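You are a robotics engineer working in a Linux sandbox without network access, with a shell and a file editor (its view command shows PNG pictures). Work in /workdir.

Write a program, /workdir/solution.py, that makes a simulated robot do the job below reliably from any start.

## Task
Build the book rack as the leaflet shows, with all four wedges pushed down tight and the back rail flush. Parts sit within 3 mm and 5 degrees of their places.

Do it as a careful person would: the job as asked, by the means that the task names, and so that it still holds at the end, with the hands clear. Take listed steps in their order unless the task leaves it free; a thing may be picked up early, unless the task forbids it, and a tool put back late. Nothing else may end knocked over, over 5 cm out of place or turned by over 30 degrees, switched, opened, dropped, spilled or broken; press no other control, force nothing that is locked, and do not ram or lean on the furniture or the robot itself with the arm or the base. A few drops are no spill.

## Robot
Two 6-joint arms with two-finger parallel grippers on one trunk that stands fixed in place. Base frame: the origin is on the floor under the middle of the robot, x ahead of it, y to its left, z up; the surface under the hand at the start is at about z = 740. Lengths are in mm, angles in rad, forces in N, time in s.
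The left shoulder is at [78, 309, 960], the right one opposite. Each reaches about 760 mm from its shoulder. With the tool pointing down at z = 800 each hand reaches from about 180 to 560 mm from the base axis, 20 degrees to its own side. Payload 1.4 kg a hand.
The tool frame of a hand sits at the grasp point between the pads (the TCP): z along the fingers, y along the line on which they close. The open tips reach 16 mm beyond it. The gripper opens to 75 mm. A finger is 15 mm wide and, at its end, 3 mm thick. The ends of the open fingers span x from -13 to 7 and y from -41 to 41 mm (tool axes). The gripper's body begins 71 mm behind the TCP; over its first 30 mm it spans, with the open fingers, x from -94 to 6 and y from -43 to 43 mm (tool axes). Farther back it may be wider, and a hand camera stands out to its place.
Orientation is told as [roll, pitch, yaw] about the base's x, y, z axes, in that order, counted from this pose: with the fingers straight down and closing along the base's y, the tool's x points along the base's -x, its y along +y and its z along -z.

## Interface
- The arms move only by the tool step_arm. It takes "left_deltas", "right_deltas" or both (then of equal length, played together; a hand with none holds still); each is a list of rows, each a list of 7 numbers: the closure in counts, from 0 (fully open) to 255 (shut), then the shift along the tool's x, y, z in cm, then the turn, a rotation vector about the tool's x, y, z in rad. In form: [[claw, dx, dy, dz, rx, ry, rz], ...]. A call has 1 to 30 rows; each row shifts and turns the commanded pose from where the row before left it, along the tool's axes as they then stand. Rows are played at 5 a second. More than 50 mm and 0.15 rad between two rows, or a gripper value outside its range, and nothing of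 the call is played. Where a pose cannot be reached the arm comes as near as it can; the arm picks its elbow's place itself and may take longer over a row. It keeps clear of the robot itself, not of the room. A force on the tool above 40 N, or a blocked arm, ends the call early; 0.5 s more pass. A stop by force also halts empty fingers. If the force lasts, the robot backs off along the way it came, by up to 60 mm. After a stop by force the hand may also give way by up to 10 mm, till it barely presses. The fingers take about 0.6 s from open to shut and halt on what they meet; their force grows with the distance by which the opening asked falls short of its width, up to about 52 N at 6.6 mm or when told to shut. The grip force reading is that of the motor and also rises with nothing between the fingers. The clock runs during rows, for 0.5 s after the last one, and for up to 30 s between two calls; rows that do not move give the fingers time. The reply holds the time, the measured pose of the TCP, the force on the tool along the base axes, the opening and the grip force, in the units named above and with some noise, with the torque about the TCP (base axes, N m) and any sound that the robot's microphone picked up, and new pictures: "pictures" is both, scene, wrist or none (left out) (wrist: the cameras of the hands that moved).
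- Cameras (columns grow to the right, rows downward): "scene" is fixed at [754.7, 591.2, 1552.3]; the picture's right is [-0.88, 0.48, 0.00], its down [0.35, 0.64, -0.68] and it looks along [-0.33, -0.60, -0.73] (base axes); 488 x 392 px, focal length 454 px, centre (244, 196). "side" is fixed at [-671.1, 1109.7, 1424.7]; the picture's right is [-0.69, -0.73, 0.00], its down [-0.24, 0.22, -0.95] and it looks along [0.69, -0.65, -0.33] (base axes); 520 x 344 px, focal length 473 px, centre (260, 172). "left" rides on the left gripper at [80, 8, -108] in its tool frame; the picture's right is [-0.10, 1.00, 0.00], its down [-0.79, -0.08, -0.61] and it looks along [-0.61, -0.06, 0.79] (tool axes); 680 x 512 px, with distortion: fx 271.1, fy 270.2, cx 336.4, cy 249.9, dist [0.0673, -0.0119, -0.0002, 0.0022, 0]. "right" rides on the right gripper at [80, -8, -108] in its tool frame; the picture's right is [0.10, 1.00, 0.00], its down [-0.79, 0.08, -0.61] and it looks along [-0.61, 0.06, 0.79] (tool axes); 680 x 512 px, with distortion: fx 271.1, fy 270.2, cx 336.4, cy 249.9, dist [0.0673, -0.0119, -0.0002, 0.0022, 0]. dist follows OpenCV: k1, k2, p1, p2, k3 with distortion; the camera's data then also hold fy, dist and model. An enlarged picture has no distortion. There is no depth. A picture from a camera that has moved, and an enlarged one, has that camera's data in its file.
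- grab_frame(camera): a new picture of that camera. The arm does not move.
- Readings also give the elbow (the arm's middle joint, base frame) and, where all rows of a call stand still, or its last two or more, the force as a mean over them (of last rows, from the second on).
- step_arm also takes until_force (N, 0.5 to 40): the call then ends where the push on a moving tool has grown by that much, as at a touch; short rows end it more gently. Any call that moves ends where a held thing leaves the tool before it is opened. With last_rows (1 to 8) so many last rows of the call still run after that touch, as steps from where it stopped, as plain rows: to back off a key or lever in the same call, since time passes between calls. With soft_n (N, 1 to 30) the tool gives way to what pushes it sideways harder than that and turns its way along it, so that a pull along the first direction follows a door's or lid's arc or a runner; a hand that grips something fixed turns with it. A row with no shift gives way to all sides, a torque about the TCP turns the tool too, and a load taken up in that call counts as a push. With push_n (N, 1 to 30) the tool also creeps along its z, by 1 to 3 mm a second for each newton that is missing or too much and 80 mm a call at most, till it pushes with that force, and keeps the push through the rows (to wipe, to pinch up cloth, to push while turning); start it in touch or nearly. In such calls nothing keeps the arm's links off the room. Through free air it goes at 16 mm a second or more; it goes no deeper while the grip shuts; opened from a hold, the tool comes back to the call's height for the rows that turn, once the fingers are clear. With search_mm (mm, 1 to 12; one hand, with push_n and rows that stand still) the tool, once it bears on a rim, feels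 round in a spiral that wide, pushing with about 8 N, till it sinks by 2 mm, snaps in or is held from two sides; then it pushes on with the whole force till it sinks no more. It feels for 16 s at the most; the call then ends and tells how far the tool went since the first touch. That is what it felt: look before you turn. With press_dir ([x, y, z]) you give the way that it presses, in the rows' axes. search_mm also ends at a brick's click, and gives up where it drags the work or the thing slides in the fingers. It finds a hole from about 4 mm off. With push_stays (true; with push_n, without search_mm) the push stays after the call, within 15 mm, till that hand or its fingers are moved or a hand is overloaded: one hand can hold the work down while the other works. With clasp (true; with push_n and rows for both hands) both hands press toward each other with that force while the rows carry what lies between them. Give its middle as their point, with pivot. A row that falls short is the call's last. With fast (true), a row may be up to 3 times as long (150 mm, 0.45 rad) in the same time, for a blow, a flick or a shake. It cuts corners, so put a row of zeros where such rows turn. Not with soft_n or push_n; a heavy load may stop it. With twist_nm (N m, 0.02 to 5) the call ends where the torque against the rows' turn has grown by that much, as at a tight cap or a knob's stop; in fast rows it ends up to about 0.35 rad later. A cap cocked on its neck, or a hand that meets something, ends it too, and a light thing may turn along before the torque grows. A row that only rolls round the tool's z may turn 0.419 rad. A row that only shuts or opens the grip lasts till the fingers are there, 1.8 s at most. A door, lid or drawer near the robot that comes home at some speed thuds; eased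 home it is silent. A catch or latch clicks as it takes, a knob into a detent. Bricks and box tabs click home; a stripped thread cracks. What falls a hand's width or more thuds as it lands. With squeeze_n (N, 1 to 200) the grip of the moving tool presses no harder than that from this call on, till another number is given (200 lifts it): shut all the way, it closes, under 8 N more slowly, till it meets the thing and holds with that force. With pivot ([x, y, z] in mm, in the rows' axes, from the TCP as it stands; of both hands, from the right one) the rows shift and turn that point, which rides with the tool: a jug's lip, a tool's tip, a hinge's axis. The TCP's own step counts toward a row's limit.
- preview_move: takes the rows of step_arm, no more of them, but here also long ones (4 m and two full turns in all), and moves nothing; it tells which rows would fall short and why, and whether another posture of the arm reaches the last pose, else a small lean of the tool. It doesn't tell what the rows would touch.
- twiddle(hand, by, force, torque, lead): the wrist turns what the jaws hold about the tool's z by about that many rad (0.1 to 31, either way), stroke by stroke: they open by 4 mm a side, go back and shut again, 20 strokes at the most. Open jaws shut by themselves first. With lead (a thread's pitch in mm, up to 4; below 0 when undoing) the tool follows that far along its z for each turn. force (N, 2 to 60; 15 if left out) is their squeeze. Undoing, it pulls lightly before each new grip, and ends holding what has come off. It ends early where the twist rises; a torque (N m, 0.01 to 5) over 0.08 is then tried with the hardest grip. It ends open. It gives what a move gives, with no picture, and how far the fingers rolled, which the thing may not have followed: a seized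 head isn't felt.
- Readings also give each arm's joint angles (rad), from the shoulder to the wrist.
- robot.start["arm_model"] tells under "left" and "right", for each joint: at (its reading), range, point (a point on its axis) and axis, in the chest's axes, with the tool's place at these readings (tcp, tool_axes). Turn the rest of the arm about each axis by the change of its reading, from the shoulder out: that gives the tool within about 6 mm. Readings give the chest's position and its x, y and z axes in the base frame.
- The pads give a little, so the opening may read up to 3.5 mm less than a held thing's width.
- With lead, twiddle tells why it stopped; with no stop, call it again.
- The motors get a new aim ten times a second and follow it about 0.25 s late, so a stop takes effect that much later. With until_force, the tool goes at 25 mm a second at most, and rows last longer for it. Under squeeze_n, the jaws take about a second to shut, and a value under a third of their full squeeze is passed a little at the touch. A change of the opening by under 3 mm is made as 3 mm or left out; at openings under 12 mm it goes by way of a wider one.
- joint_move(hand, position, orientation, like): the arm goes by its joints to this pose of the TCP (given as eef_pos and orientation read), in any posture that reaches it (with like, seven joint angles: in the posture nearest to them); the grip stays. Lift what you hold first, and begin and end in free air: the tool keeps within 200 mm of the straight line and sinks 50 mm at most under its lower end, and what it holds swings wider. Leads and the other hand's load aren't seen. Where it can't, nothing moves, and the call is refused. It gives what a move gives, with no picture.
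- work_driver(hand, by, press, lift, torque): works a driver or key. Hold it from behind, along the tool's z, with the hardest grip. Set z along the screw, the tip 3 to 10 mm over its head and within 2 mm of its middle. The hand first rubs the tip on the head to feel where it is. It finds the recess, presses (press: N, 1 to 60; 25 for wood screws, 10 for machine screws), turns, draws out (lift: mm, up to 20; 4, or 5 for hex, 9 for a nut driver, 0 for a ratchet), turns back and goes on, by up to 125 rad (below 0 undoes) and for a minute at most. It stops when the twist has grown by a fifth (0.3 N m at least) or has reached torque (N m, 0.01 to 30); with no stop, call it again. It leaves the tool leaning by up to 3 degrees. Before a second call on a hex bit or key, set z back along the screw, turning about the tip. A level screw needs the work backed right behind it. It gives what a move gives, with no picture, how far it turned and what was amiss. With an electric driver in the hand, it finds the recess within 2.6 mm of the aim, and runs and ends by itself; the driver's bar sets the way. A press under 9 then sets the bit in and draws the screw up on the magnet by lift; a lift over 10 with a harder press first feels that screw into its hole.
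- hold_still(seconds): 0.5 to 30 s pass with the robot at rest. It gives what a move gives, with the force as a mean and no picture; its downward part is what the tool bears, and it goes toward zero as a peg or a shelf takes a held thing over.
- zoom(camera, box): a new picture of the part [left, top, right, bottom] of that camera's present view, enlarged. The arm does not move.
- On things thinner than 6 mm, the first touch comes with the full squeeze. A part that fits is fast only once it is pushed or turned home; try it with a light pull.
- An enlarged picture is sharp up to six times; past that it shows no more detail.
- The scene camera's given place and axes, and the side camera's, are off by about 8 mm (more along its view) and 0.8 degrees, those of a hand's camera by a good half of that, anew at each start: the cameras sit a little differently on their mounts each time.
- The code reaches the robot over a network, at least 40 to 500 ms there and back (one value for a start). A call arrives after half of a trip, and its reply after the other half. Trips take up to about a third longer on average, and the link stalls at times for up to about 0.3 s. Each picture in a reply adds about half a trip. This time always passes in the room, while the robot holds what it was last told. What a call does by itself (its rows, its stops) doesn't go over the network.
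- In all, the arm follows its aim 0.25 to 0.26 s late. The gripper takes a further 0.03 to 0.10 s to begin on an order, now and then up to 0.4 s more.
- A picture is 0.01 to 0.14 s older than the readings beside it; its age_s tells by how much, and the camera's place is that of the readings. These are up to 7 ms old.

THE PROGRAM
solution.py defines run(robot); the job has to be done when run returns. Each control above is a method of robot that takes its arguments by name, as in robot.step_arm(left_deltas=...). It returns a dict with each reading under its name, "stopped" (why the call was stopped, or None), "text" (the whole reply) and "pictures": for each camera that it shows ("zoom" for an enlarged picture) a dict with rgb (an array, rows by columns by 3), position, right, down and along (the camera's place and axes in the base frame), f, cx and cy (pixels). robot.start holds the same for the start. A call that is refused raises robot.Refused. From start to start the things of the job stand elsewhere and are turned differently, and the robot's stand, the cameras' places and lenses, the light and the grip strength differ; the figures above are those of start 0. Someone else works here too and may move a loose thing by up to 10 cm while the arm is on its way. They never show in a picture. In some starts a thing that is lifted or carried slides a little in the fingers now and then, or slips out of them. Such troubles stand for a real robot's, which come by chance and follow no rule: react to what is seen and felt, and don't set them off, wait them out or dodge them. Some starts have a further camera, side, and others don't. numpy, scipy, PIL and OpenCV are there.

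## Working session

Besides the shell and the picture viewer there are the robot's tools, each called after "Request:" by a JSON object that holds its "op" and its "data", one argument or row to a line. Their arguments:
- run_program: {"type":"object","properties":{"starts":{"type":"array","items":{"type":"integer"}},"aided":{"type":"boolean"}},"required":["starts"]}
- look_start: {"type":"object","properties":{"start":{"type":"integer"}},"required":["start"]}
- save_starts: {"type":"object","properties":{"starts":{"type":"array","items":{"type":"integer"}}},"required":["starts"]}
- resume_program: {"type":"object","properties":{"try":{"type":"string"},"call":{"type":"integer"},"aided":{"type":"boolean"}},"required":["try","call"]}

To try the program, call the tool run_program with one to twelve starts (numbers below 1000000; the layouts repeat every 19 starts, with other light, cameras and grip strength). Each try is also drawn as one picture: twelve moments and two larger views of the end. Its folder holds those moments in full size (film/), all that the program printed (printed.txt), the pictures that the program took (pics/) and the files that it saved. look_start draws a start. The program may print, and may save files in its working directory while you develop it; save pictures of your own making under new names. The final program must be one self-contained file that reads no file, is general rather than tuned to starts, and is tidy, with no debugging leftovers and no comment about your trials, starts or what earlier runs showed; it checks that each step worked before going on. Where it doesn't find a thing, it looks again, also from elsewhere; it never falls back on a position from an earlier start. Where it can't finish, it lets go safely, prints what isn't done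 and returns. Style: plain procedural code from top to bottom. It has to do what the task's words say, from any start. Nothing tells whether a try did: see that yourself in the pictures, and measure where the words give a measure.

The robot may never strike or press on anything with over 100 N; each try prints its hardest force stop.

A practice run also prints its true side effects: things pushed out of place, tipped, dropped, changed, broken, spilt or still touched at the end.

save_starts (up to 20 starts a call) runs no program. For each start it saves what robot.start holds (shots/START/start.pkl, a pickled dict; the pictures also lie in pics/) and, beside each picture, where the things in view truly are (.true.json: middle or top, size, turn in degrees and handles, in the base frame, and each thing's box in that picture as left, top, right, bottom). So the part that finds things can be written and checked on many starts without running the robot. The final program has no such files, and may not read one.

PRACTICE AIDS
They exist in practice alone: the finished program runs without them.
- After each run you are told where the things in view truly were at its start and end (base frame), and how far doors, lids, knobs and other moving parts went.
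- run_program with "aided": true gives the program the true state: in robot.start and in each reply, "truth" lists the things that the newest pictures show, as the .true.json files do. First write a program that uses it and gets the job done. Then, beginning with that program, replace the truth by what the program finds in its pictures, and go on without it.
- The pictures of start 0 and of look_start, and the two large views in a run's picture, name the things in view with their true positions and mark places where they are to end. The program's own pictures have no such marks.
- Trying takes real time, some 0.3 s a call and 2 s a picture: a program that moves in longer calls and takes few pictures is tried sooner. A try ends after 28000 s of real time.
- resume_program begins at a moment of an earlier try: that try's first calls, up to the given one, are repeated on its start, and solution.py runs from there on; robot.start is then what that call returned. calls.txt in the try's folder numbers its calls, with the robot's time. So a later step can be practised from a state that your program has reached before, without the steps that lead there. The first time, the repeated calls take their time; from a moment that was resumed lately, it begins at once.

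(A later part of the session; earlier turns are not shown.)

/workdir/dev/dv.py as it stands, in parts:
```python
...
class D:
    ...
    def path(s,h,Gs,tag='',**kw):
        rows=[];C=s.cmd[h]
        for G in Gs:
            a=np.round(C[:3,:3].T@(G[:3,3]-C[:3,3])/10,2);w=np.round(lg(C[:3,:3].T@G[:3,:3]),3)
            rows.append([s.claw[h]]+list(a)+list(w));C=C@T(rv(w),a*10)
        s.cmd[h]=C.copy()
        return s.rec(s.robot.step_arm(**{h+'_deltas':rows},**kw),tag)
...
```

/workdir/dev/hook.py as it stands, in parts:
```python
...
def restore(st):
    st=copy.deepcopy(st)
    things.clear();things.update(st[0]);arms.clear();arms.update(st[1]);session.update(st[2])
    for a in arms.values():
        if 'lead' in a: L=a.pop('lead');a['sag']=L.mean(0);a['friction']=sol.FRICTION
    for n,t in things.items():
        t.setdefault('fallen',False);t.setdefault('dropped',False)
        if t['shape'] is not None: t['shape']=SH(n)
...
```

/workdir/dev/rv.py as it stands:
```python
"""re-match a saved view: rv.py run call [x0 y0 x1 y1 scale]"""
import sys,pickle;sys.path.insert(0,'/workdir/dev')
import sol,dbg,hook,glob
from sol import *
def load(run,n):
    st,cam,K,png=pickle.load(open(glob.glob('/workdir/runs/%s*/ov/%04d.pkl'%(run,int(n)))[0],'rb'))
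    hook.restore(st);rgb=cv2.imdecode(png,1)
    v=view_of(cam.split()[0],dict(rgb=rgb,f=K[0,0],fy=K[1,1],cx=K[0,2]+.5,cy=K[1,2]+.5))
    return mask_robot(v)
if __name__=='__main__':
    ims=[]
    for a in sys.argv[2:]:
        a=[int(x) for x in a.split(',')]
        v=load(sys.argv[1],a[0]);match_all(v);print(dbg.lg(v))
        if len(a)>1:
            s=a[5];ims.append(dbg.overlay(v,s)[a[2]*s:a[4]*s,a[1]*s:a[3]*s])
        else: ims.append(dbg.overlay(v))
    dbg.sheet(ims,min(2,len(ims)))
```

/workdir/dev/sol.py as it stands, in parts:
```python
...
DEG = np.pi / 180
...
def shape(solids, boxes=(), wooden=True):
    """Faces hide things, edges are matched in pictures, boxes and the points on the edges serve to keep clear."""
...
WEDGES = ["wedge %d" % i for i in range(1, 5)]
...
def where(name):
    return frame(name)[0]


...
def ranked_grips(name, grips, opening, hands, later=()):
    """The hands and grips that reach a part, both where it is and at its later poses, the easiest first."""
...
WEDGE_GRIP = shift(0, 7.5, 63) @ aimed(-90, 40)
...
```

Request:
{"op": "run_program", "data": {
  "starts": [174,175,176,177,178,179,180,181,182,183,184,185]
}}

```text
start 174: the program ran to its end; ended at 1056 s after 451 calls; force stops 0; side effects: none; picture: runs/049_start174/film.png
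truly, at the start (base frame, mm): maple shelf middle [521.0, 83.0, 759.0], turned 96.0 degrees; walnut end board middle [565.0, 405.0, 806.0], turned -90.0 degrees; walnut end board middle [565.0, -165.0, 806.0], turned -90.0 degrees; cherry wedge middle [390.0, 410.0, 782.0], turned -90.0 degrees; cherry wedge middle [390.0, 360.0, 782.0], turned -90.0 degrees; cherry wedge middle [390.0, 310.0, 782.0], turned -90.0 degrees; cherry wedge middle [390.0, 260.0, 782.0], turned -90.0 degrees; cherry divider middle [565.0, -235.0, 793.0], turned -90.0 degrees; notched back rail middle [378.0, -49.0, 754.0], turned 73.0 degrees
truly, at the end (base frame, mm): maple shelf middle [404.0, 29.0, 759.0], turned 89.0 degrees; walnut end board middle [406.0, 146.0, 800.0], turned -91.0 degrees; walnut end board middle [401.0, -89.0, 800.0], turned -91.0 degrees; cherry wedge middle [433.0, -104.0, 783.0], turned -91.0 degrees; cherry wedge middle [369.0, -103.0, 783.0], turned -91.0 degrees; cherry wedge middle [438.0, 161.0, 784.0], turned -91.0 degrees; cherry wedge middle [374.0, 162.0, 784.0], turned -91.0 degrees; cherry divider middle [404.0, 29.0, 814.0], turned -91.0 degrees; notched back rail middle [452.0, 28.0, 846.0], turned 89.0 degrees; cherry cap middle [420.0, 640.0, 749.0], turned -90.0 degrees; notched strip middle [420.0, 750.0, 748.0], turned -90.0 degrees; cherry cap middle [475.0, 640.0, 749.0], turned -90.0 degrees
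The book rack is built.
calls 451 pics 111 t 1055.6 real 1479

start 175: the program ran to its end; ended at 1069 s after 444 calls; force stops 0; side effects: none; picture: runs/049_start175/film.png
truly, at the start (base frame, mm): maple shelf middle [474.0, -95.0, 759.0], turned -99.0 degrees; walnut end board middle [515.0, 255.0, 806.0], turned -90.0 degrees; walnut end board middle [515.0, -315.0, 806.0], turned -90.0 degrees; cherry wedge middle [340.0, 260.0, 782.0], turned -90.0 degrees; cherry wedge middle [340.0, 210.0, 782.0], turned -90.0 degrees; cherry wedge middle [340.0, 160.0, 782.0], turned -90.0 degrees; cherry wedge middle [340.0, 110.0, 782.0], turned -90.0 degrees; cherry divider middle [515.0, -385.0, 793.0], turned -90.0 degrees; notched back rail middle [600.0, -39.0, 754.0], turned 92.0 degrees; cherry cap middle [370.0, 490.0, 749.0], turned -90.0 degrees; cherry cap middle [425.0, 490.0, 749.0], turned -90.0 degrees; notched strip middle [370.0, 600.0, 748.0], turned -90.0 degrees; cherry cap middle [480.0, 490.0, 749.0], turned -90.0 degrees; notched strip middle [425.0, 600.0, 748.0], turned -90.0 degrees; grooved post middle [370.0, 730.0, 826.0], turned -180.0 degrees; notched strip middle [480.0, 600.0, 748.0], turned -90.0 degrees
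truly, at the end (base frame, mm): maple shelf middle [353.0, -127.0, 759.0], turned -88.0 degrees; walnut end board middle [349.0, -10.0, 800.0], turned -88.0 degrees; walnut end board middle [358.0, -244.0, 800.0], turned -88.0 degrees; cherry wedge middle [390.0, -258.0, 784.0], turned 92.0 degrees; cherry wedge middle [326.0, -261.0, 784.0], turned -88.0 degrees; cherry wedge middle [380.0, 6.0, 784.0], turned -88.0 degrees; cherry wedge middle [316.0, 4.0, 783.0], turned -88.0 degrees; cherry divider middle [353.0, -127.0, 814.0], turned -88.0 degrees; notched back rail middle [401.0, -126.0, 846.0], turned 92.0 degrees; grooved post middle [370.0, 730.0, 826.0], turned -180.0 degrees; notched strip middle [370.0, 600.0, 748.0], turned -90.0 degrees; cherry cap middle [370.0, 490.0, 749.0], turned -90.0 degrees; notched strip middle [425.0, 600.0, 748.0], turned -90.0 degrees; grooved post middle [435.0, 730.0, 826.0], turned 90.0 degrees; cherry cap middle [425.0, 490.0, 749.0], turned -90.0 degrees
Trouble: the wedge 4 is not where it was
The book rack is built.
calls 444 pics 107 t 1069.2 real 1430

start 176: the program ran to its end; ended at 1066 s after 456 calls; force stops 0; side effects: none; picture: runs/049_start176/film.png
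truly, at the start (base frame, mm): maple shelf middle [525.0, 115.0, 759.0], turned 72.0 degrees; walnut end board middle [565.0, 305.0, 806.0], turned -90.0 degrees; walnut end board middle [565.0, -265.0, 806.0], turned -90.0 degrees; cherry wedge middle [390.0, 310.0, 782.0], turned -90.0 degrees; cherry wedge middle [390.0, 260.0, 782.0], turned -90.0 degrees; cherry wedge middle [390.0, 210.0, 782.0], turned -90.0 degrees; cherry wedge middle [390.0, 160.0, 782.0], turned -90.0 degrees; cherry divider middle [565.0, -335.0, 793.0], turned -90.0 degrees; notched back rail middle [393.0, -200.0, 754.0], turned 57.0 degrees; cherry cap middle [420.0, 540.0, 749.0], turned -90.0 degrees; cherry cap middle [475.0, 540.0, 749.0], turned -90.0 degrees; notched strip middle [420.0, 650.0, 748.0], turned -90.0 degrees; notched strip middle [475.0, 650.0, 748.0], turned -90.0 degrees; cherry cap middle [530.0, 540.0, 749.0], turned -90.0 degrees; grooved post middle [420.0, 780.0, 826.0], turned -180.0 degrees; notched strip middle [530.0, 650.0, 748.0], turned -90.0 degrees
truly, at the end (base frame, mm): maple shelf middle [399.0, -70.0, 759.0], turned 89.0 degrees; walnut end board middle [401.0, 48.0, 800.0], turned -91.0 degrees; walnut end board middle [398.0, -187.0, 800.0], turned -91.0 degrees; cherry wedge middle [429.0, -203.0, 784.0], turned -91.0 degrees; cherry wedge middle [365.0, -202.0, 784.0], turned 89.0 degrees; cherry wedge middle [433.0, 62.0, 783.0], turned -91.0 degrees; cherry wedge middle [369.0, 63.0, 784.0], turned -91.0 degrees; cherry divider middle [400.0, -70.0, 814.0], turned -91.0 degrees; notched back rail middle [448.0, -71.0, 846.0], turned 89.0 degrees; cherry cap middle [420.0, 540.0, 749.0], turned -90.0 degrees; notched strip middle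 [420.0, 650.0, 748.0], turned -90.0 degrees; grooved post middle [420.0, 780.0, 826.0], turned -180.0 degrees
The book rack is built.
calls 456 pics 113 t 1065.7 real 1523

start 177: the program ran to its end; ended at 1064 s after 458 calls; force stops 0; side effects: none; picture: runs/049_start177/film.png
truly, at the start (base frame, mm): maple shelf middle [558.0, 60.0, 759.0], turned 62.0 degrees; walnut end board middle [565.0, 305.0, 806.0], turned -90.0 degrees; walnut end board middle [565.0, -265.0, 806.0], turned -90.0 degrees; cherry wedge middle [390.0, 310.0, 782.0], turned -90.0 degrees; cherry wedge middle [390.0, 260.0, 782.0], turned -90.0 degrees; cherry wedge middle [390.0, 210.0, 782.0], turned -90.0 degrees; cherry wedge middle [390.0, 160.0, 782.0], turned -90.0 degrees; cherry divider middle [565.0, -335.0, 793.0], turned -90.0 degrees; notched back rail middle [394.0, -255.0, 754.0], turned -60.0 degrees; cherry cap middle [420.0, 540.0, 749.0], turned -90.0 degrees; cherry cap middle [475.0, 540.0, 749.0], turned -90.0 degrees; notched strip middle [420.0, 650.0, 748.0], turned -90.0 degrees; cherry cap middle [530.0, 540.0, 749.0], turned -90.0 degrees; notched strip middle [475.0, 650.0, 748.0], turned -90.0 degrees; grooved post middle [420.0, 780.0, 826.0], turned 180.0 degrees; notched strip middle [530.0, 650.0, 748.0], turned -90.0 degrees
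truly, at the end (base frame, mm): maple shelf middle [397.0, -73.0, 759.0], turned 90.0 degrees; walnut end board middle [397.0, 44.0, 800.0], turned -90.0 degrees; walnut end board middle [398.0, -191.0, 800.0], turned -90.0 degrees; cherry wedge middle [430.0, -206.0, 784.0], turned 90.0 degrees; cherry wedge middle [366.0, -206.0, 784.0], turned 90.0 degrees; cherry wedge middle [429.0, 59.0, 783.0], turned -90.0 degrees; cherry wedge middle [364.0, 59.0, 784.0], turned -90.0 degrees; cherry divider middle [397.0, -73.0, 814.0], turned -90.0 degrees; notched back rail middle [446.0, -73.0, 846.0], turned 90.0 degrees; cherry cap middle [420.0, 540.0, 749.0], turned -90.0 degrees; notched strip middle [420.0, 650.0, 748.0], turned -90.0 degrees; grooved post middle [420.0, 780.0, 826.0], turned 180.0 degrees; cherry cap middle [475.0, 540.0, 749.0], turned -90.0 degrees
The book rack is built.
calls 458 pics 109 t 1063.8 real 1472

start 178: the program ran to its end; ended at 1231 s after 482 calls; force stops 0; side effects: none; picture: runs/049_start178/film.png
truly, at the start (base frame, mm): maple shelf middle [532.0, 233.0, 759.0], turned 109.0 degrees; walnut end board middle [515.0, 455.0, 806.0], turned -90.0 degrees; walnut end board middle [515.0, -115.0, 806.0], turned -90.0 degrees; cherry wedge middle [340.0, 460.0, 782.0], turned -90.0 degrees; cherry wedge middle [340.0, 410.0, 782.0], turned -90.0 degrees; cherry wedge middle [340.0, 360.0, 782.0], turned -90.0 degrees; cherry wedge middle [340.0, 310.0, 782.0], turned -90.0 degrees; cherry divider middle [515.0, -185.0, 793.0], turned -90.0 degrees; notched back rail middle [339.0, -31.0, 754.0], turned 110.0 degrees
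truly, at the end (base frame, mm): maple shelf middle [356.0, 71.0, 759.0], turned 88.0 degrees; walnut end board middle [361.0, 188.0, 800.0], turned -92.0 degrees; walnut end board middle [351.0, -47.0, 800.0], turned -92.0 degrees; cherry wedge middle [382.0, -63.0, 783.0], turned -93.0 degrees; cherry wedge middle [318.0, -60.0, 784.0], turned 88.0 degrees; cherry wedge middle [393.0, 202.0, 784.0], turned 88.0 degrees; cherry wedge middle [330.0, 204.0, 783.0], turned -92.0 degrees; cherry divider middle [356.0, 71.0, 814.0], turned -92.0 degrees; notched back rail middle [404.0, 69.0, 846.0], turned 88.0 degrees; cherry cap middle [370.0, 690.0, 749.0], turned -90.0 degrees; cherry cap middle [425.0, 690.0, 749.0], turned -90.0 degrees; notched strip middle [370.0, 800.0, 748.0], turned -90.0 degrees
truly, parts that move: light switch rocker turns from -7 (shut) to 7 (open) degrees: 7 at the start, 7 to 7 on the way, 7 at the end
Trouble: the shelf is not where it was
The book rack is built.
calls 482 pics 119 t 1231.1 real 1691

start 179: the program ran to its end; ended at 984 s after 440 calls; force stops 0; side effects: none; picture: runs/049_start179/film.png
truly, at the start (base frame, mm): maple shelf middle [538.0, -49.0, 759.0], turned -88.0 degrees; walnut end board middle [565.0, 255.0, 806.0], turned -90.0 degrees; walnut end board middle [565.0, -315.0, 806.0], turned -90.0 degrees; cherry wedge middle [390.0, 260.0, 782.0], turned -90.0 degrees; cherry wedge middle [390.0, 210.0, 782.0], turned -90.0 degrees; cherry wedge middle [390.0, 160.0, 782.0], turned -90.0 degrees; cherry wedge middle [390.0, 110.0, 782.0], turned -90.0 degrees; cherry divider middle [565.0, -385.0, 793.0], turned -90.0 degrees; notched back rail middle [353.0, -102.0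, 754.0], turned -114.0 degrees; cherry cap middle [420.0, 490.0, 749.0], turned -90.0 degrees; cherry cap middle [475.0, 490.0, 749.0], turned -90.0 degrees; notched strip middle [420.0, 600.0, 748.0], turned -90.0 degrees; notched strip middle [475.0, 600.0, 748.0], turned -90.0 degrees; cherry cap middle [530.0, 490.0, 749.0], turned -90.0 degrees; grooved post middle [420.0, 730.0, 826.0], turned -180.0 degrees; notched strip middle [530.0, 600.0, 748.0], turned -90.0 degrees
truly, at the end (base frame, mm): maple shelf middle [407.0, -119.0, 759.0], turned -87.0 degrees; walnut end board middle [401.0, -2.0, 800.0], turned -87.0 degrees; walnut end board middle [412.0, -236.0, 800.0], turned -87.0 degrees; cherry wedge middle [445.0, -250.0, 783.0], turned 93.0 degrees; cherry wedge middle [381.0, -253.0, 783.0], turned -87.0 degrees; cherry wedge middle [433.0, 15.0, 783.0], turned -87.0 degrees; cherry wedge middle [368.0, 12.0, 783.0], turned -87.0 degrees; cherry divider middle [407.0, -119.0, 814.0], turned -87.0 degrees; notched back rail middle [455.0, -117.0, 846.0], turned -87.0 degrees; grooved post middle [420.0, 730.0, 826.0], turned -180.0 degrees; notched strip middle [420.0, 600.0, 748.0], turned -90.0 degrees; cherry cap middle [420.0, 490.0, 749.0], turned -90.0 degrees; grooved post middle [485.0, 730.0, 826.0], turned 90.0 degrees; notched strip middle [475.0, 600.0, 748.0], turned -90.0 degrees; cherry cap middle [475.0, 490.0, 749.0], turned -90.0 degrees
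The book rack is built.
calls 440 pics 108 t 984.0 real 1362

start 180: the program ran to its end; ended at 1040 s after 456 calls; force stops 0; side effects: none; picture: runs/049_start180/film.png
truly, at the start (base frame, mm): maple shelf middle [565.0, 182.0, 759.0], turned 134.0 degrees; walnut end board middle [565.0, 355.0, 806.0], turned -90.0 degrees; walnut end board middle [565.0, -215.0, 806.0], turned -90.0 degrees; cherry wedge middle [390.0, 360.0, 782.0], turned -90.0 degrees; cherry wedge middle [390.0, 310.0, 782.0], turned -90.0 degrees; cherry wedge middle [390.0, 260.0, 782.0], turned -90.0 degrees; cherry wedge middle [390.0, 210.0, 782.0], turned -90.0 degrees; cherry divider middle [565.0, -285.0, 793.0], turned -90.0 degrees; notched back rail middle [404.0, -173.0, 754.0], turned 78.0 degrees; cherry cap middle [420.0, 590.0, 749.0], turned -90.0 degrees; cherry cap middle [475.0, 590.0, 749.0], turned -90.0 degrees
truly, at the end (base frame, mm): maple shelf middle [403.0, -23.0, 759.0], turned 89.0 degrees; walnut end board middle [404.0, 95.0, 800.0], turned -91.0 degrees; walnut end board middle [402.0, -140.0, 800.0], turned -91.0 degrees; cherry wedge middle [434.0, -155.0, 784.0], turned -91.0 degrees; cherry wedge middle [370.0, -155.0, 783.0], turned 90.0 degrees; cherry wedge middle [436.0, 110.0, 783.0], turned -90.0 degrees; cherry wedge middle [372.0, 110.0, 783.0], turned -91.0 degrees; cherry divider middle [403.0, -22.0, 814.0], turned -90.0 degrees; notched back rail middle [452.0, -23.0, 846.0], turned 90.0 degrees; cherry cap middle [420.0, 590.0, 749.0], turned -90.0 degrees; notched strip middle [420.0, 700.0, 748.0], turned -90.0 degrees; grooved post middle [420.0, 830.0, 826.0], turned 180.0 degrees; cherry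 cap middle [475.0, 590.0, 749.0], turned -90.0 degrees
The book rack is built.
calls 456 pics 111 t 1039.9 real 1472

start 181: the program ran to its end; ended at 1052 s after 450 calls; force stops 0; side effects: none; picture: runs/049_start181/film.png
truly, at the start (base frame, mm): maple shelf middle [563.0, -43.0, 759.0], turned -55.0 degrees; walnut end board middle [565.0, 305.0, 806.0], turned -90.0 degrees; walnut end board middle [565.0, -265.0, 806.0], turned -90.0 degrees; cherry wedge middle [390.0, 310.0, 782.0], turned -90.0 degrees; cherry wedge middle [390.0, 260.0, 782.0], turned -90.0 degrees; cherry wedge middle [390.0, 210.0, 782.0], turned -90.0 degrees; cherry wedge middle [390.0, 160.0, 782.0], turned -90.0 degrees; cherry divider middle [565.0, -335.0, 793.0], turned -90.0 degrees; notched back rail middle [357.0, -125.0, 754.0], turned -102.0 degrees; cherry cap middle [420.0, 540.0, 749.0], turned -90.0 degrees; cherry cap middle [475.0, 540.0, 749.0], turned -90.0 degrees; notched strip middle [420.0, 650.0, 748.0], turned -90.0 degrees; cherry cap middle [530.0, 540.0, 749.0], turned -90.0 degrees; notched strip middle [475.0, 650.0, 748.0], turned -90.0 degrees; grooved post middle [420.0, 780.0, 826.0], turned -180.0 degrees; notched strip middle [530.0, 650.0, 748.0], turned -90.0 degrees
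truly, at the end (base frame, mm): maple shelf middle [400.0, -73.0, 759.0], turned -91.0 degrees; walnut end board middle [401.0, 45.0, 800.0], turned -91.0 degrees; walnut end board middle [399.0, -190.0, 800.0], turned -91.0 degrees; cherry wedge middle [431.0, -206.0, 784.0], turned -91.0 degrees; cherry wedge middle [367.0, -205.0, 783.0], turned 89.0 degrees; cherry wedge middle [433.0, 59.0, 783.0], turned -91.0 degrees; cherry wedge middle [369.0, 60.0, 783.0], turned -91.0 degrees; cherry divider middle [400.0, -73.0, 814.0], turned -90.0 degrees; notched back rail middle [448.0, -73.0, 846.0], turned -90.0 degrees; cherry cap middle [420.0, 540.0, 749.0], turned -90.0 degrees; notched strip middle [420.0, 650.0, 748.0], turned -90.0 degrees; grooved post middle [420.0, 780.0, 826.0], turned -180.0 degrees; cherry cap middle [475.0, 540.0, 749.0], turned -90.0 degrees
The book rack is built.
calls 450 pics 108 t 1052.4 real 1461

start 182: the program ran to its end; ended at 1020 s after 451 calls; force stops 0; side effects: none; picture: runs/049_start182/film.png
truly, at the start (base frame, mm): maple shelf middle [508.0, 88.0, 759.0], turned -101.0 degrees; walnut end board middle [515.0, 355.0, 806.0], turned -90.0 degrees; walnut end board middle [515.0, -215.0, 806.0], turned -90.0 degrees; cherry wedge middle [340.0, 360.0, 782.0], turned -90.0 degrees; cherry wedge middle [340.0, 310.0, 782.0], turned -90.0 degrees; cherry wedge middle [340.0, 260.0, 782.0], turned -90.0 degrees; cherry wedge middle [340.0, 210.0, 782.0], turned -90.0 degrees; cherry divider middle [515.0, -285.0, 793.0], turned -90.0 degrees; notched back rail middle [364.0, 11.0, 754.0], turned 86.0 degrees; cherry cap middle [370.0, 590.0, 749.0], turned -90.0 degrees; cherry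 cap middle [425.0, 590.0, 749.0], turned -90.0 degrees; cherry cap middle [480.0, 590.0, 749.0], turned -90.0 degrees; cherry cap middle [535.0, 590.0, 749.0], turned -90.0 degrees
truly, at the end (base frame, mm): maple shelf middle [351.0, -24.0, 759.0], turned -92.0 degrees; walnut end board middle [355.0, 93.0, 800.0], turned -92.0 degrees; walnut end board middle [348.0, -142.0, 800.0], turned -92.0 degrees; cherry wedge middle [379.0, -158.0, 783.0], turned -92.0 degrees; cherry wedge middle [315.0, -156.0, 783.0], turned 88.0 degrees; cherry wedge middle [387.0, 107.0, 783.0], turned -92.0 degrees; cherry wedge middle [323.0, 109.0, 783.0], turned -92.0 degrees; cherry divider middle [351.0, -24.0, 814.0], turned -92.0 degrees; notched back rail middle [400.0, -26.0, 846.0], turned 88.0 degrees; cherry cap middle [370.0, 590.0, 749.0], turned -90.0 degrees; notched strip middle [370.0, 700.0, 748.0], turned -90.0 degrees; cherry cap middle [425.0, 590.0, 749.0], turned -90.0 degrees; grooved post middle [370.0, 830.0, 826.0], turned 180.0 degrees; notched strip middle [425.0, 700.0, 748.0], turned -90.0 degrees; cherry cap middle [480.0, 590.0, 749.0], turned -90.0 degrees; grooved post middle [435.0, 830.0, 826.0], turned 90.0 degrees
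The book rack is built.
calls 451 pics 111 t 1020.0 real 1413

start 183: the program ran to its end; ended at 1277 s after 495 calls; force stops 0; side effects: none; picture: runs/049_start183/film.png
truly, at the start (base frame, mm): maple shelf middle [598.0, 53.0, 759.0], turned -113.0 degrees; walnut end board middle [565.0, 305.0, 806.0], turned -90.0 degrees; walnut end board middle [565.0, -265.0, 806.0], turned -90.0 degrees; cherry wedge middle [390.0, 310.0, 782.0], turned -90.0 degrees; cherry wedge middle [390.0, 260.0, 782.0], turned -90.0 degrees; cherry wedge middle [390.0, 210.0, 782.0], turned -90.0 degrees; cherry wedge middle [390.0, 160.0, 782.0], turned -90.0 degrees; cherry divider middle [565.0, -335.0, 793.0], turned -90.0 degrees; notched back rail middle [446.0, -80.0, 754.0], turned -89.0 degrees; cherry cap middle [420.0, 540.0, 749.0], turned -90.0 degrees; cherry cap middle [475.0, 540.0, 749.0], turned -90.0 degrees
truly, at the end (base frame, mm): maple shelf middle [400.0, -69.0, 759.0], turned -90.0 degrees; walnut end board middle [400.0, 48.0, 800.0], turned -90.0 degrees; walnut end board middle [401.0, -187.0, 800.0], turned -90.0 degrees; cherry wedge middle [433.0, -202.0, 784.0], turned -90.0 degrees; cherry wedge middle [369.0, -202.0, 783.0], turned 90.0 degrees; cherry wedge middle [432.0, 63.0, 783.0], turned -90.0 degrees; cherry wedge middle [368.0, 63.0, 784.0], turned -90.0 degrees; cherry divider middle [400.0, -69.0, 814.0], turned -90.0 degrees; notched back rail middle [448.0, -69.0, 846.0], turned -90.0 degrees; cherry cap middle [420.0, 540.0, 749.0], turned -90.0 degrees; notched strip middle [420.0, 650.0, 748.0], turned -90.0 degrees; grooved post middle [420.0, 780.0, 826.0], turned -180.0 degrees
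The book rack is built.
calls 495 pics 127 t 1277.3 real 1735

start 184: the program ran to its end; ended at 1093 s after 454 calls; force stops 0; side effects: none; picture: runs/049_start184/film.png
truly, at the start (base frame, mm): maple shelf middle [497.0, 34.0, 759.0], turned -88.0 degrees; walnut end board middle [515.0, 305.0, 806.0], turned -90.0 degrees; walnut end board middle [515.0, -265.0, 806.0], turned -90.0 degrees; cherry wedge middle [340.0, 310.0, 782.0], turned -90.0 degrees; cherry wedge middle [340.0, 260.0, 782.0], turned -90.0 degrees; cherry wedge middle [340.0, 210.0, 782.0], turned -90.0 degrees; cherry wedge middle [340.0, 160.0, 782.0], turned -90.0 degrees; cherry divider middle [515.0, -335.0, 793.0], turned -90.0 degrees; notched back rail middle [348.0, -238.0, 754.0], turned 113.0 degrees
truly, at the end (base frame, mm): maple shelf middle [353.0, -71.0, 759.0], turned -91.0 degrees; walnut end board middle [354.0, 47.0, 800.0], turned -91.0 degrees; walnut end board middle [352.0, -188.0, 800.0], turned -91.0 degrees; cherry wedge middle [383.0, -204.0, 783.0], turned -91.0 degrees; cherry wedge middle [319.0, -203.0, 783.0], turned -91.0 degrees; cherry wedge middle [386.0, 61.0, 783.0], turned -91.0 degrees; cherry wedge middle [322.0, 62.0, 784.0], turned -91.0 degrees; cherry divider middle [353.0, -71.0, 814.0], turned -90.0 degrees; notched back rail middle [401.0, -71.0, 846.0], turned -90.0 degrees; cherry cap middle [370.0, 540.0, 749.0], turned -90.0 degrees; notched strip middle [370.0, 650.0, 748.0], turned -90.0 degrees; grooved post middle [370.0, 780.0, 826.0], turned -180.0 degrees; cherry cap middle [425.0, 540.0, 749.0], turned -90.0 degrees; notched strip middle [425.0, 650.0, 748.0], turned -90.0 degrees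; grooved post middle [435.0, 780.0, 826.0], turned 90.0 degrees
The book rack is built.
calls 454 pics 115 t 1092.9 real 1499

start 185: the program ran to its end; ended at 1227 s after 455 calls; force stops 0; side effects: none; picture: runs/049_start185/film.png
truly, at the start (base frame, mm): maple shelf middle [568.0, -21.0, 759.0], turned -71.0 degrees; walnut end board middle [565.0, 305.0, 806.0], turned -90.0 degrees; walnut end board middle [565.0, -265.0, 806.0], turned -90.0 degrees; cherry wedge middle [390.0, 310.0, 782.0], turned -90.0 degrees; cherry wedge middle [390.0, 260.0, 782.0], turned -90.0 degrees; cherry wedge middle [390.0, 210.0, 782.0], turned -90.0 degrees; cherry wedge middle [390.0, 160.0, 782.0], turned -90.0 degrees; cherry divider middle [565.0, -335.0, 793.0], turned -90.0 degrees; notched back rail middle [384.0, -147.0, 754.0], turned 79.0 degrees
truly, at the end (base frame, mm): maple shelf middle [397.0, -74.0, 759.0], turned -91.0 degrees; walnut end board middle [399.0, 44.0, 800.0], turned -91.0 degrees; walnut end board middle [396.0, -191.0, 800.0], turned -91.0 degrees; cherry wedge middle [427.0, -206.0, 784.0], turned -91.0 degrees; cherry wedge middle [363.0, -205.0, 784.0], turned 89.0 degrees; cherry wedge middle [431.0, 58.0, 784.0], turned -91.0 degrees; cherry wedge middle [368.0, 59.0, 784.0], turned -91.0 degrees; cherry divider middle [397.0, -73.0, 814.0], turned -91.0 degrees; notched back rail middle [445.0, -74.0, 846.0], turned 89.0 degrees; cherry cap middle [420.0, 540.0, 749.0], turned -90.0 degrees; notched strip middle [420.0, 650.0, 748.0], turned -90.0 degrees; grooved post middle [420.0, 780.0, 826.0], turned 180.0 degrees; cherry cap middle [475.0, 540.0, 749.0], turned -90.0 degrees; notched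 strip middle [475.0, 650.0, 748.0], turned -90.0 degrees
The book rack is built.
calls 455 pics 107 t 1226.9 real 1650
```

```bash
cd /workdir; python3 dev/sum.py 049
```

```text
049_start174 drag lb153 rb147 s0.0 s0.1 sq(117.5,117.7) flush1.1
049_start175 drag lb146 rb151 <141 the wedge 4 is not where it was> s-0.0 w3-grasp[-3.23, 0.43, -2.65] sq(117.1,117.7) flush1.2
049_start176 drag lb162 lb156 rb148 s-0.2 s-0.2 sq(117.5,117.7) flush1.3
049_start177 drag lb148 rb151 s-0.8 s-0.7 d-grasp[-2.59, -0.47, -4.03] sq(117.6,117.6) flush1.2
049_start178 <49 the shelf is not where it was> drag lb164 lb148 rb155 s-1.2 s-0.6 w2-grasp[-3.62, -1.55, -7.89] d-grasp[-0.13, 0.55, -3.11] sq(117.7,117.7) flush1.1
049_start179 drag lb146 rb146 s-0.6 sq(117.2,117.7) flush1.2
049_start180 drag lb150 rb152 s-0.1 w4-miss(9,-4,-4)@171 s0.0 sq(117.3,117.5) flush1.1
049_start181 s-grasp[-2.2, 1.11, -3.11] drag lb-grasp[-1.8, 0.45, -3.42] lb147 rb146 s-0.6 s-0.6 sq(117.5,117.6) flush1.4
049_start182 drag lb149 rb147 s-0.6 s-0.0 w3-press21 sq(117.4,117.8) flush1.2
049_start183 drag lb149 rb153 s-0.6 s-0.6 sq(117.1,117.7) gate5 gate5 flush1.0
049_start184 drag lb151 rb150 s-0.0 sq(117.0,117.5) gate6 flush1.6
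049_start185 drag lb146 rb150 s-0.6 s-0.6 sq(117.5,117.6) flush1.0
```

```bash
cd /workdir; awk '$1>=132 && $1<=156' runs/049_start175/dev.txt | cut -c1-200; grep -n -B12 -A6 "grasp error \[-3.62" runs/049_start178/dev.txt | cut -c1-200
```

```text
134 337 CHECKPOINT fit the right end board real 479
134 337 grip wedge 4 0.0 left 0
138 347 see left camera stands:230/4/1.00/1 shelf:13/0/0.90/0 leftB:34/0/0.97/2 rightB:19/0/0.98/1 w4:28/0/0.97/1 w3:19/0/0.92/0 w2:16/0/0.96/0
139 351 settle left [-0.03 -0.01 -0.4   0.32 -0.1   0.03] [2.44 0.2 ]
140 354 settle left [-0.02 -0.28  0.05 -0.07 -0.12  0.1 ] [1.38 0.32]
141 354 see left camera stands:213/4/1.00/2 shelf:12/0/0.91/0 leftB:22/0/0.84/2 w4:32/0/0.70/0 w4:32/2/0.73/0 w4:32/9/0.82/0 w3:20/0/0.84/0 w2:16/0/0.96/0 w1:10/0/0.94/0
141 354 TROUBLE the wedge 4 is not where it was
141 354 CHECKPOINT trouble real 498
148 373 see right camera shelf:199/3/0.98/2 rightB:137/0/0.87/15 stands:68/0/1.00/9 leftB:55/0/0.85/1
151 384 see right camera stands:158/3/0.97/3 w2:31/0/0.93/2 w3:27/0/0.97/1 w4:22/0/0.97/0
152 391 grip wedge 4 0.0 left 0
156 401 see left camera stands:231/4/1.00/0 shelf:12/0/1.00/1 leftB:34/0/0.97/1 rightB:12/0/0.88/2 w4:28/0/0.97/0 w3:19/0/0.92/0 w2:16/0/0.96/0 w1:10/0/0.59/0
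173-269 728 in [  0.59   0.29 -18.64  -0.7   -0.25   0.91]
174-272 732 see right camera shelf:183/4/0.87/3 rightB:237/1/0.58/1 leftB:16/0/1.00/1 w4:98/0/0.65/1 stands:32/1/0.74/1 w3:62/10/0.99/0
175-272 732 dropped [ -32.   -129.47    6.7    -0.32    6.18 -179.73]
176-276 740 bear 17 [1.9, 1.8, 9.0]
177-281 748 see right camera shelf:176/21/0.92/0 rightB:261/3/0.82/17 rightB:261/4/0.88/13 leftB:15/1/1.00/4 w4:94/0/0.71/0 stands:22/9/1.00/0 w3:64/6/0.80/1 w3:64/9/0.84/1
178-281 748 pressed 17 [ -32.11 -129.35    4.92   -0.53    6.28 -179.82]
179-283 757 CHECKPOINT fit the right front wedge real 1046
180-283 757 grip wedge 2 1.2 left 180
181-287 766 see left camera stands:201/3/0.99/1 w2:29/0/0.94/1 w1:44/1/0.96/0
182-288 770 settle left [ 0.03 -0.17 -0.09  0.05  0.08 -0.16] [1.64 0.22]
183-289 774 settle left [-0.14  0.14 -0.32  0.4   0.04  0.14] [1.   0.28]
184-290 774 see left camera stands:188/3/0.99/1 w1:54/1/0.91/0 w2:25/0/0.94/0
185:291 777 grasp error [-3.62 -1.55 -7.89  0.24  0.77  0.95]
186-292 779 closed 9.1 [-3.39 -1.33 -8.09  0.17  0.88  0.86]
187-298 808 see left camera shelf:193/7/0.95/2 leftB:323/1/0.60/10 w2:77/5/1.00/0 stands:33/1/1.00/6 divider:15/1/0.97/6 w1:19/3/0.04/0
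188-300 814 settle left [ 0.06 -0.04  0.19 -0.23 -0.14  0.15] [0.81 0.16]
189-301 814 see left camera shelf:195/6/0.97/1 leftB:263/1/0.77/4 w2:82/5/1.00/1 stands:27/1/0.95/7 divider:40/1/0.98/1
190-301 814 hover [ 0.83  0.1  -0.32  1.13 -0.16  0.11]
191-306 824 see left camera shelf:165/19/0.90/7 leftB:234/1/0.64/3 w2:50/1/1.00/1 stands:29/1/1.00/6 divider:19/0/1.00/0
```

```bash
cd /workdir; cat > /tmp/l.py <<'E'
import sys,glob,pickle,numpy as np
sys.path.insert(0,'/workdir/dev')
import sol
from sol import *
np.set_printoptions(precision=2,suppress=True,linewidth=200)
log=pickle.load(open('runs/049_start178/log.pkl','rb'))
for n,k,kw,rep,a in log:
    if 288<=n<=295:
        h='left';q=np.delete(np.array(rep[h+'_joint angles']),2)
        print(n,k,len(kw.get(h+'_deltas',[])),rep['t'],'q',q/DEG,'aim-q',(a[h]['aim']-q)/DEG,rep[h+'_ft_force'],rep[h+'_eef_pos'])
E
python3 /tmp/l.py; grep -n "GOOD_FIT" src/*.py; grep -n -A22 "^def shows" src/*.py; python3 dev/rv.py 049_start175 141,200,130,500,400,3; cp pics/m.png /tmp/a.png;  python3 dev/rv.py 049_start178 290,130,100,580,505,2; python3 -c "
import cv2,numpy as np
a=cv2.imread('/tmp/a.png');b=cv2.imread('/workdir/pics/m.png');h=min(a.shape[0],b.shape[0]);cv2.imwrite('/workdir/pics/m2.png',np.hstack([a[:h],b[:h]]))"
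```

```text
288 step_arm 13 770.5 q [  4.13  13.29 129.09  39.48 129.2   96.89] aim-q [ 0.01 -0.09 -0.19  0.2   0.13 -0.12] [1.2, -0.5, -2.0] [339.9, 351.5, 829.0]
289 step_arm 13 773.9 q [  4.18  13.12 129.09  39.3  129.2   96.6 ] aim-q [-0.09  0.09 -0.23  0.33  0.08  0.15] [-1.0, 1.4, -0.7] [340.8, 350.8, 829.7]
291 step_arm 9 777.2 q [  4.13  15.58 129.89  35.92 128.51  95.51] aim-q [ 0.02  1.4   1.08 -2.18  0.84  1.08] [-2.7, 1.5, 8.2] [342.4, 349.2, 814.7]
292 step_arm 3 778.8 q [  4.18  15.58 129.89  35.92 128.51  95.63] aim-q [-0.04  1.4   1.08 -2.18  0.84  0.96] [-1.4, 0.5, 8.4] [342.2, 348.9, 814.7]
293 step_arm 1 779.7 q [  4.01  15.53 129.89  36.1  128.4   95.51] aim-q [ 0.12  0.08  0.04 -0.28  0.05  0.06] [-0.4, -0.6, 1.9] [341.9, 349.5, 815.2]
294 step_arm 9 782.4 q [  3.9    9.8  125.59  45.21 128.4   95.28] aim-q [ 0.11 -0.04  0.34  0.43  0.05  0.17] [0.9, -0.5, -1.5] [345.3, 349.4, 856.2]
295 step_arm 30 795.1 q [  2.92  17.19  47.1   86.   117.4   70.42] aim-q [  -6.68    9.52   52.47  -19.77  -73.09 -166.9 ] [-5.4, -1.3, -5.5] [460.7, 319.7, 1156.1]
src/d_vision.py:4:NEAREST, FEW_MARKS, GOOD_FIT, SURE_FIT = 30, 10, 0.5, 0.68
src/d_vision.py:230:def match(view, name, free=False, close=np.zeros((6, 6)), enough=GOOD_FIT):
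src/d_vision.py:295:    return fit is not None and fit > GOOD_FIT
src/h_steps.py:92:        if seen and max(seen) < GOOD_FIT:
src/d_vision.py:380:def shows(camera, name):
src/d_vision.py-381-    return (look(camera, None, [name])[name] or 0) > SURE_FIT
stands:213/4/1.00/2 shelf:12/0/0.91/0 leftB:22/0/0.84/2 w4:32/0/0.70/0 w3:20/0/0.84/0 w2:16/0/0.96/0 w1:10/0/0.94/0
stands:188/3/0.99/1 w1:54/1/0.91/0 w2:25/0/0.94/0
```

View /workdir/pics/m2.png

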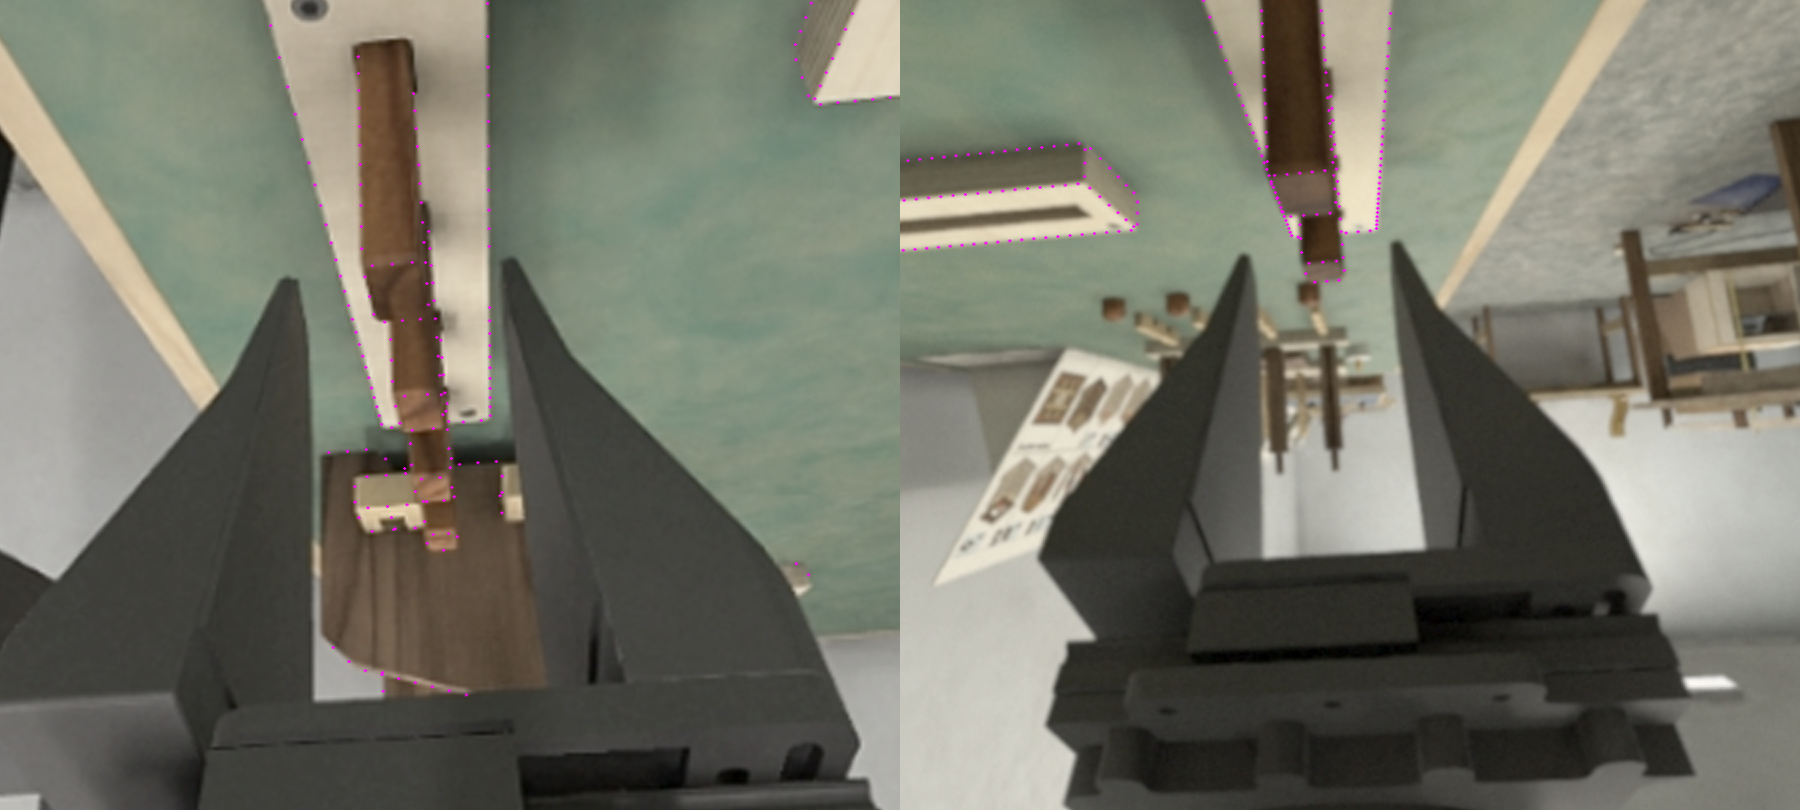

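```bash
cd /workdir; grep -h "grip wedge [12]" runs/04[159]_*/dev.txt | awk '{print $4,$5,$6,$7,$8}' | sort | uniq -c | sort -k3,3 -k4,4n | awk '{printf "%s; ", $0}'; echo; sed -n 228,300p src/d_vision.py; sed -n 352,381p src/d_vision.py
```

```text
     31 wedge 1 0.0 left 0;       1 wedge 1 0.13 left 0;       1 wedge 1 0.14 left 0;       1 wedge 1 0.17 left 0;       1 wedge 1 0.84 left 0;       1 wedge 1 0.88 left 0;       1 wedge 2 0.0 left 180;      25 wedge 2 0.0 left 0;       1 wedge 2 0.01 left 0;       1 wedge 2 0.06 left 0;       1 wedge 2 0.08 left 0;       1 wedge 2 0.1 left 0;       1 wedge 2 0.16 left 0;       1 wedge 2 0.18 left 0;       1 wedge 2 0.34 left 0;       1 wedge 2 0.73 left 0;       1 wedge 2 0.75 left 0;       1 wedge 2 0.92 left 0;       1 wedge 2 1.2 left 180; 


def match(view, name, free=False, close=np.zeros((6, 6)), enough=GOOD_FIT):
    """Fits one part in a view and corrects the filter. Gives the share of its edges that fit, or None if it is out of sight.

    A free part counts as moved by its play if that fits clearly better. close is the weight of what a search
    has already found in this view."""
    solid, camera = things[name]["shape"], where(view["camera"])
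    expected, J = relative(name, view["camera"])
    others = np.maximum(view["robot"], nearness(view, [(things[n]["shape"], where(n)) for n in parts() if n != name]))

    def marks_at(M):
        return visible_marks(view, solid, M, np.maximum(others, cv2.erode(nearness(view, [(solid, camera @ M)]), None)))

    def best_fit(cov):
        rough = solve(np.eye(6) + cov @ close, cov)
        blur = np.sqrt(np.percentile(np.sum(rates @ rough * rates, 1), 90))
        fits = [snap(view, marks, expected, expected, cov)]
        if blur > 1.5 and fits[0][2] < 0.95:
            count, blurs = (16000, (3, 3, 2, 1.2, 1.2)) if blur > 25 else (5000, (3, 2, 1.2, 1.2)) if blur > 8 else (1200, (1.2, 1.2, 1.2))
            guess = climb(view, marks, scatter(expected[None], rough * 1.5, count), rough, blurs)
            new_marks = marks_at(guess)
            if len(new_marks["edge"]) >= max(FEW_MARKS, len(marks["edge"]) / 2):
                fits.append(snap(view, new_marks, guess, expected, cov))
        M, information, fit = fits[-1] if fits[-1][2] > fits[0][2] + 0.03 else fits[0]
        step = twist_of(inv(expected) @ M)
        view["log"].append((name, len(marks["edge"]), round(blur, 1), round(fit, 2), 0, round(step @ solve(cov, step))))  # DEV
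        return M, information, fit * (step @ solve(cov, step) < 60)

    marks = marks_at(expected)
    if len(marks["edge"]) < FEW_MARKS:
        return None
    rates, cov = pixel_rates(view, marks, expected)[2], J @ session["cov"] @ J.T
    M, information, fit = best_fit(cov)
    usual = things[name]["play"]
    for play, poor in [(usual, 0.85)] + [(usual + SINKING, 0.8)] * (things[name]["parent"] in HANDS) + [(usual * 16, 0.75)]:
        if free and fit < poor and play.any() and len(rates) > 25:
            moved = best_fit(cov + play)
            if moved[2] > max(fit + 0.08 + 2 / len(rates), poor - 0.2):
                doubt(name, play)
                M, information, fit = moved
                view["log"].append(("MOVED", 0, 0, 0, 0, 0))  # DEV
    if fit > enough:
        correct(name, view["camera"], M, information)
    return fit * len(rates) / (len(rates) + 2)


def match_all(view, suspects=()):
    """Fits every part, those that fill most of the picture first. Loose parts, held ones and the suspects may have moved."""
    camera, empty = inv(where(view["camera"])), np.zeros_like(view["robot"])
    size = {n: len(visible_marks(view, things[n]["shape"], camera @ where(n), empty)["edge"]) for n in parts()}
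    free = [n for n in size if n in suspects or things[n]["parent"] in (None, *HANDS)]
    return {n: match(view, n, n in free) if size[n] >= FEW_MARKS else None for n in sorted(size, key=size.get, reverse=True)}


def mask_robot(view):
    view["robot"] = cv2.dilate(nearness(view, robot_solids("left") + robot_solids("right")), None, iterations=3)
    return view


def match_fingers(hand, picture):
    """Finds where the camera sits on a hand from the open fingers in its picture."""
    view = view_of(hand, picture)
    believe("fingers", spread(0.3, 0.3, 0.3, 0.05, 0.05, 0.05), parent=hand, pose=np.eye(4), shape=OPEN_FINGERS)
    fit = match(view, "fingers")
    things["fingers"]["shape"] = None
    session["view"] = view  # DEV
    return fit is not None and fit > GOOD_FIT


def turned(rests, most=180, step=3):
    """These resting poses, turned every way about the upright."""
    return [turn(z=yaw) @ rest for rest in rests for yaw in np.arange(-most, most, step)]
        things[name]["shape"] = None
    return False


def photograph(camera, points=None):
    """A new view, enlarged round some points in the room if any are given."""
    robot, lens = session["robot"], session["lenses"][camera]
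    if points is not None:
        P, size = apply(inv(where(camera + " camera")), points), np.array(lens["size"])
        U = np.clip(P[:, :2] / np.maximum(P[:, 2:], 1) * lens["f"] + (lens["cx"], lens["cy"]), 0, size)
        share = np.clip(np.max((np.ptp(U, axis=0) + 30) / size), 0.25, 1)
        corner = np.clip((U.min(0) + U.max(0) - share * size) / 2, 0, (1 - share) * size)
    if points is None or share > 0.85:
        picture = robot.grab_frame(camera=camera)["pictures"][camera]
    else:
        picture = robot.zoom(camera=camera, box=[int(u) for u in (*corner, *(corner + share * size))])["pictures"]["zoom"]
    if camera in HANDS:
        note_tool(camera, camera_pose(picture) @ inv(arms[camera]["mount"]))
    return mask_robot(view_of(camera, picture))


def look(camera, points=None, suspects=()):
    """Takes a picture and fits the parts in it. Gives the share of each part's edges that fit."""
    view = photograph(camera, points)
    session["view"] = view  # DEV
    return match_all(view, suspects)


def shows(camera, name):
    return (look(camera, None, [name])[name] or 0) > SURE_FIT
```

```bash
cd /workdir; cat > /tmp/l.py <<'E'
import sys,glob,pickle,numpy as np
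sys.path.insert(0,'/workdir/dev')
import sol,hook
from sol import *
for r in sorted(glob.glob('runs/049_*')+glob.glob('runs/045_*16[6-9]')+glob.glob('runs/045_*17*')):
    n=[l.split()[0] for l in open(r+'/dev.txt') if 'CHECKPOINT fit the right end' in l][0]
    hook.restore(pickle.load(open(r+'/ck/%04d.pkl'%int(n),'rb')))
    s=''
    for h in ('right','left'):
        s+=' | '+h
        for w in WEDGES:
            g=ranked_grips(w,[(WEDGE_GRIP,0)],34,[h])
            s+=' %s'%('%.2f/%d'%(g[0][0],g[0][3]) if g else '-')
    print(r[-3:],where('wedge 1')[:2,3].round(),s, [' '.join(l.split()[3:]) for l in open(r+'/dev.txt') if 'grip wedge' in l and 'right' in l])
E
python3 /tmp/l.py
```

```text
166 [379. 162.]  | right - - - - | left - 0.21/0 0.24/0 0.75/0 ['wedge 4 0.0 right 0', 'wedge 3 0.0 right 0']
167 [329. 225.]  | right - - - - | left - 0.54/0 0.68/180 - ['wedge 4 0.15 right 180', 'wedge 3 0.3 right 180']
168 [321. 110.]  | right - - 0.22/180 - | left - 0.20/0 0.23/0 0.18/0 ['wedge 4 0.0 right 0', 'wedge 3 0.21 right 180']
169 [382. 157.]  | right - - - - | left - 0.20/0 0.32/0 0.78/0 ['wedge 4 0.15 right 180', 'wedge 3 0.08 right 180']
170 [321. 247.]  | right - - - - | left - 1.08/0 0.19/180 - ['wedge 4 0.0 right 0', 'wedge 3 0.31 right 180']
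171 [386. 116.]  | right - - 0.85/180 - | left - 0.20/0 0.19/0 0.16/0 ['wedge 4 0.0 right 0', 'wedge 3 0.85 right 180']
172 [376. 214.]  | right - - - - | left - 0.38/0 0.64/180 - ['wedge 4 0.0 right 0', 'wedge 3 0.36 right 180']
173 [379. 164.]  | right - - - - | left - 0.23/0 0.53/0 - ['wedge 4 0.0 right 0', 'wedge 3 0.0 right 0']
174 [388. 257.]  | right - - - - | left - 0.97/0 0.24/180 - ['wedge 4 0.0 right 0', 'wedge 3 0.0 right 0']
175 [341. 121.]  | right - 1.09/180 0.29/180 - | left - 0.22/0 0.23/0 0.05/0 ['wedge 4 0.0 right 0', 'wedge 3 0.28 right 180']
176 [391. 166.]  | right - - - - | left - 0.21/0 0.34/0 0.81/0 ['wedge 4 0.0 right 0', 'wedge 3 0.0 right 0']
177 [390. 163.]  | right - - - - | left - 0.21/0 0.22/0 0.61/0 ['wedge 4 0.0 right 0', 'wedge 3 0.0 right 0']
178 [330. 308.]  | right - - - - | left - 1.14/180 0.22/180 - ['wedge 4 0.0 right 0', 'wedge 3 0.06 right 180']
179 [369. 104.]  | right - - 0.71/180 - | left - 0.20/0 0.21/0 0.07/0 ['wedge 4 0.0 right 0', 'wedge 3 0.7 right 180']
180 [386. 204.]  | right - - - - | left - 0.23/0 0.72/180 - ['wedge 4 0.0 right 0', 'wedge 3 0.0 right 0']
181 [386. 159.]  | right - - - - | left - 0.21/0 0.30/0 0.75/0 ['wedge 4 0.0 right 0', 'wedge 3 0.0 right 0']
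182 [332. 214.]  | right - - - - | left - 0.40/0 0.95/180 - ['wedge 4 0.0 right 0', 'wedge 3 0.29 right 180']
183 [395. 156.]  | right - - - - | left - 0.17/0 0.30/0 0.69/0 ['wedge 4 0.0 right 0', 'wedge 3 0.0 right 0']
184 [335. 159.]  | right - - 0.93/180 - | left - 0.18/0 0.50/0 - ['wedge 4 0.0 right 0', 'wedge 3 0.94 right 180']
185 [383. 164.]  | right - - - - | left - 0.19/0 0.22/0 0.74/0 ['wedge 4 0.0 right 0', 'wedge 3 0.0 right 0']
```

```bash
cd /workdir; for b in 028 032 033 038 041 045 049; do grep -H Trouble runs/${b}_*/printed.txt | sed 's#runs/##;s#/printed.txt:Trouble##' | cut -c1-110; done; grep -l "slipped" runs/*/printed.txt | tr '\n' ' '
```

```text
028_start104: the shelf is not where it was
028_start104: the left board is not up to the shoulder
028_start113: the rail is not where it was
028_start115: the rail does not go in
028_start115: the rail does not go in
028_start115: the rail does not go in
028_start115: the rail does not go in
028_start115: the right hand has no clear way
028_start115: the right hand has no clear way
028_start115: the right hand has no clear way
028_start115: the right hand has no clear way
028_start116: the shelf is not where it was
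032_start125: the right hand was stopped: row 12 (row 12: the arm would meet the other arm; short by 3.0 mm an
032_start127: the right board is not where it was
033_start137: the right hand was stopped: stopped in row 9 (right hand): the held thing left the tool; the com
033_start137: no hand can reach the rail
033_start137: no hand can reach the rail
033_start137: no hand can reach the rail
033_start138: the rail is not where it was
033_start138: the rail is not where it was
033_start138: the rail is not where it was
033_start138: the rail is not where it was
033_start140: the right hand was stopped: stopped in row 7 (right hand): the held thing left the tool; the com
038_start144: the wedge 4 does not go in
041_start154: the right hand has met something
041_start158: the shelf is not where it was
041_start161: the wedge 1 does not go in
041_start161: the wedge 1 does not go in
041_start162: the rail does not go in
041_start163: the shelf is not where it was
045_start154: the wedge 3 does not go in
045_start161: the shelf is not where it was
049_start175: the wedge 4 is not where it was
049_start178: the shelf is not where it was
```

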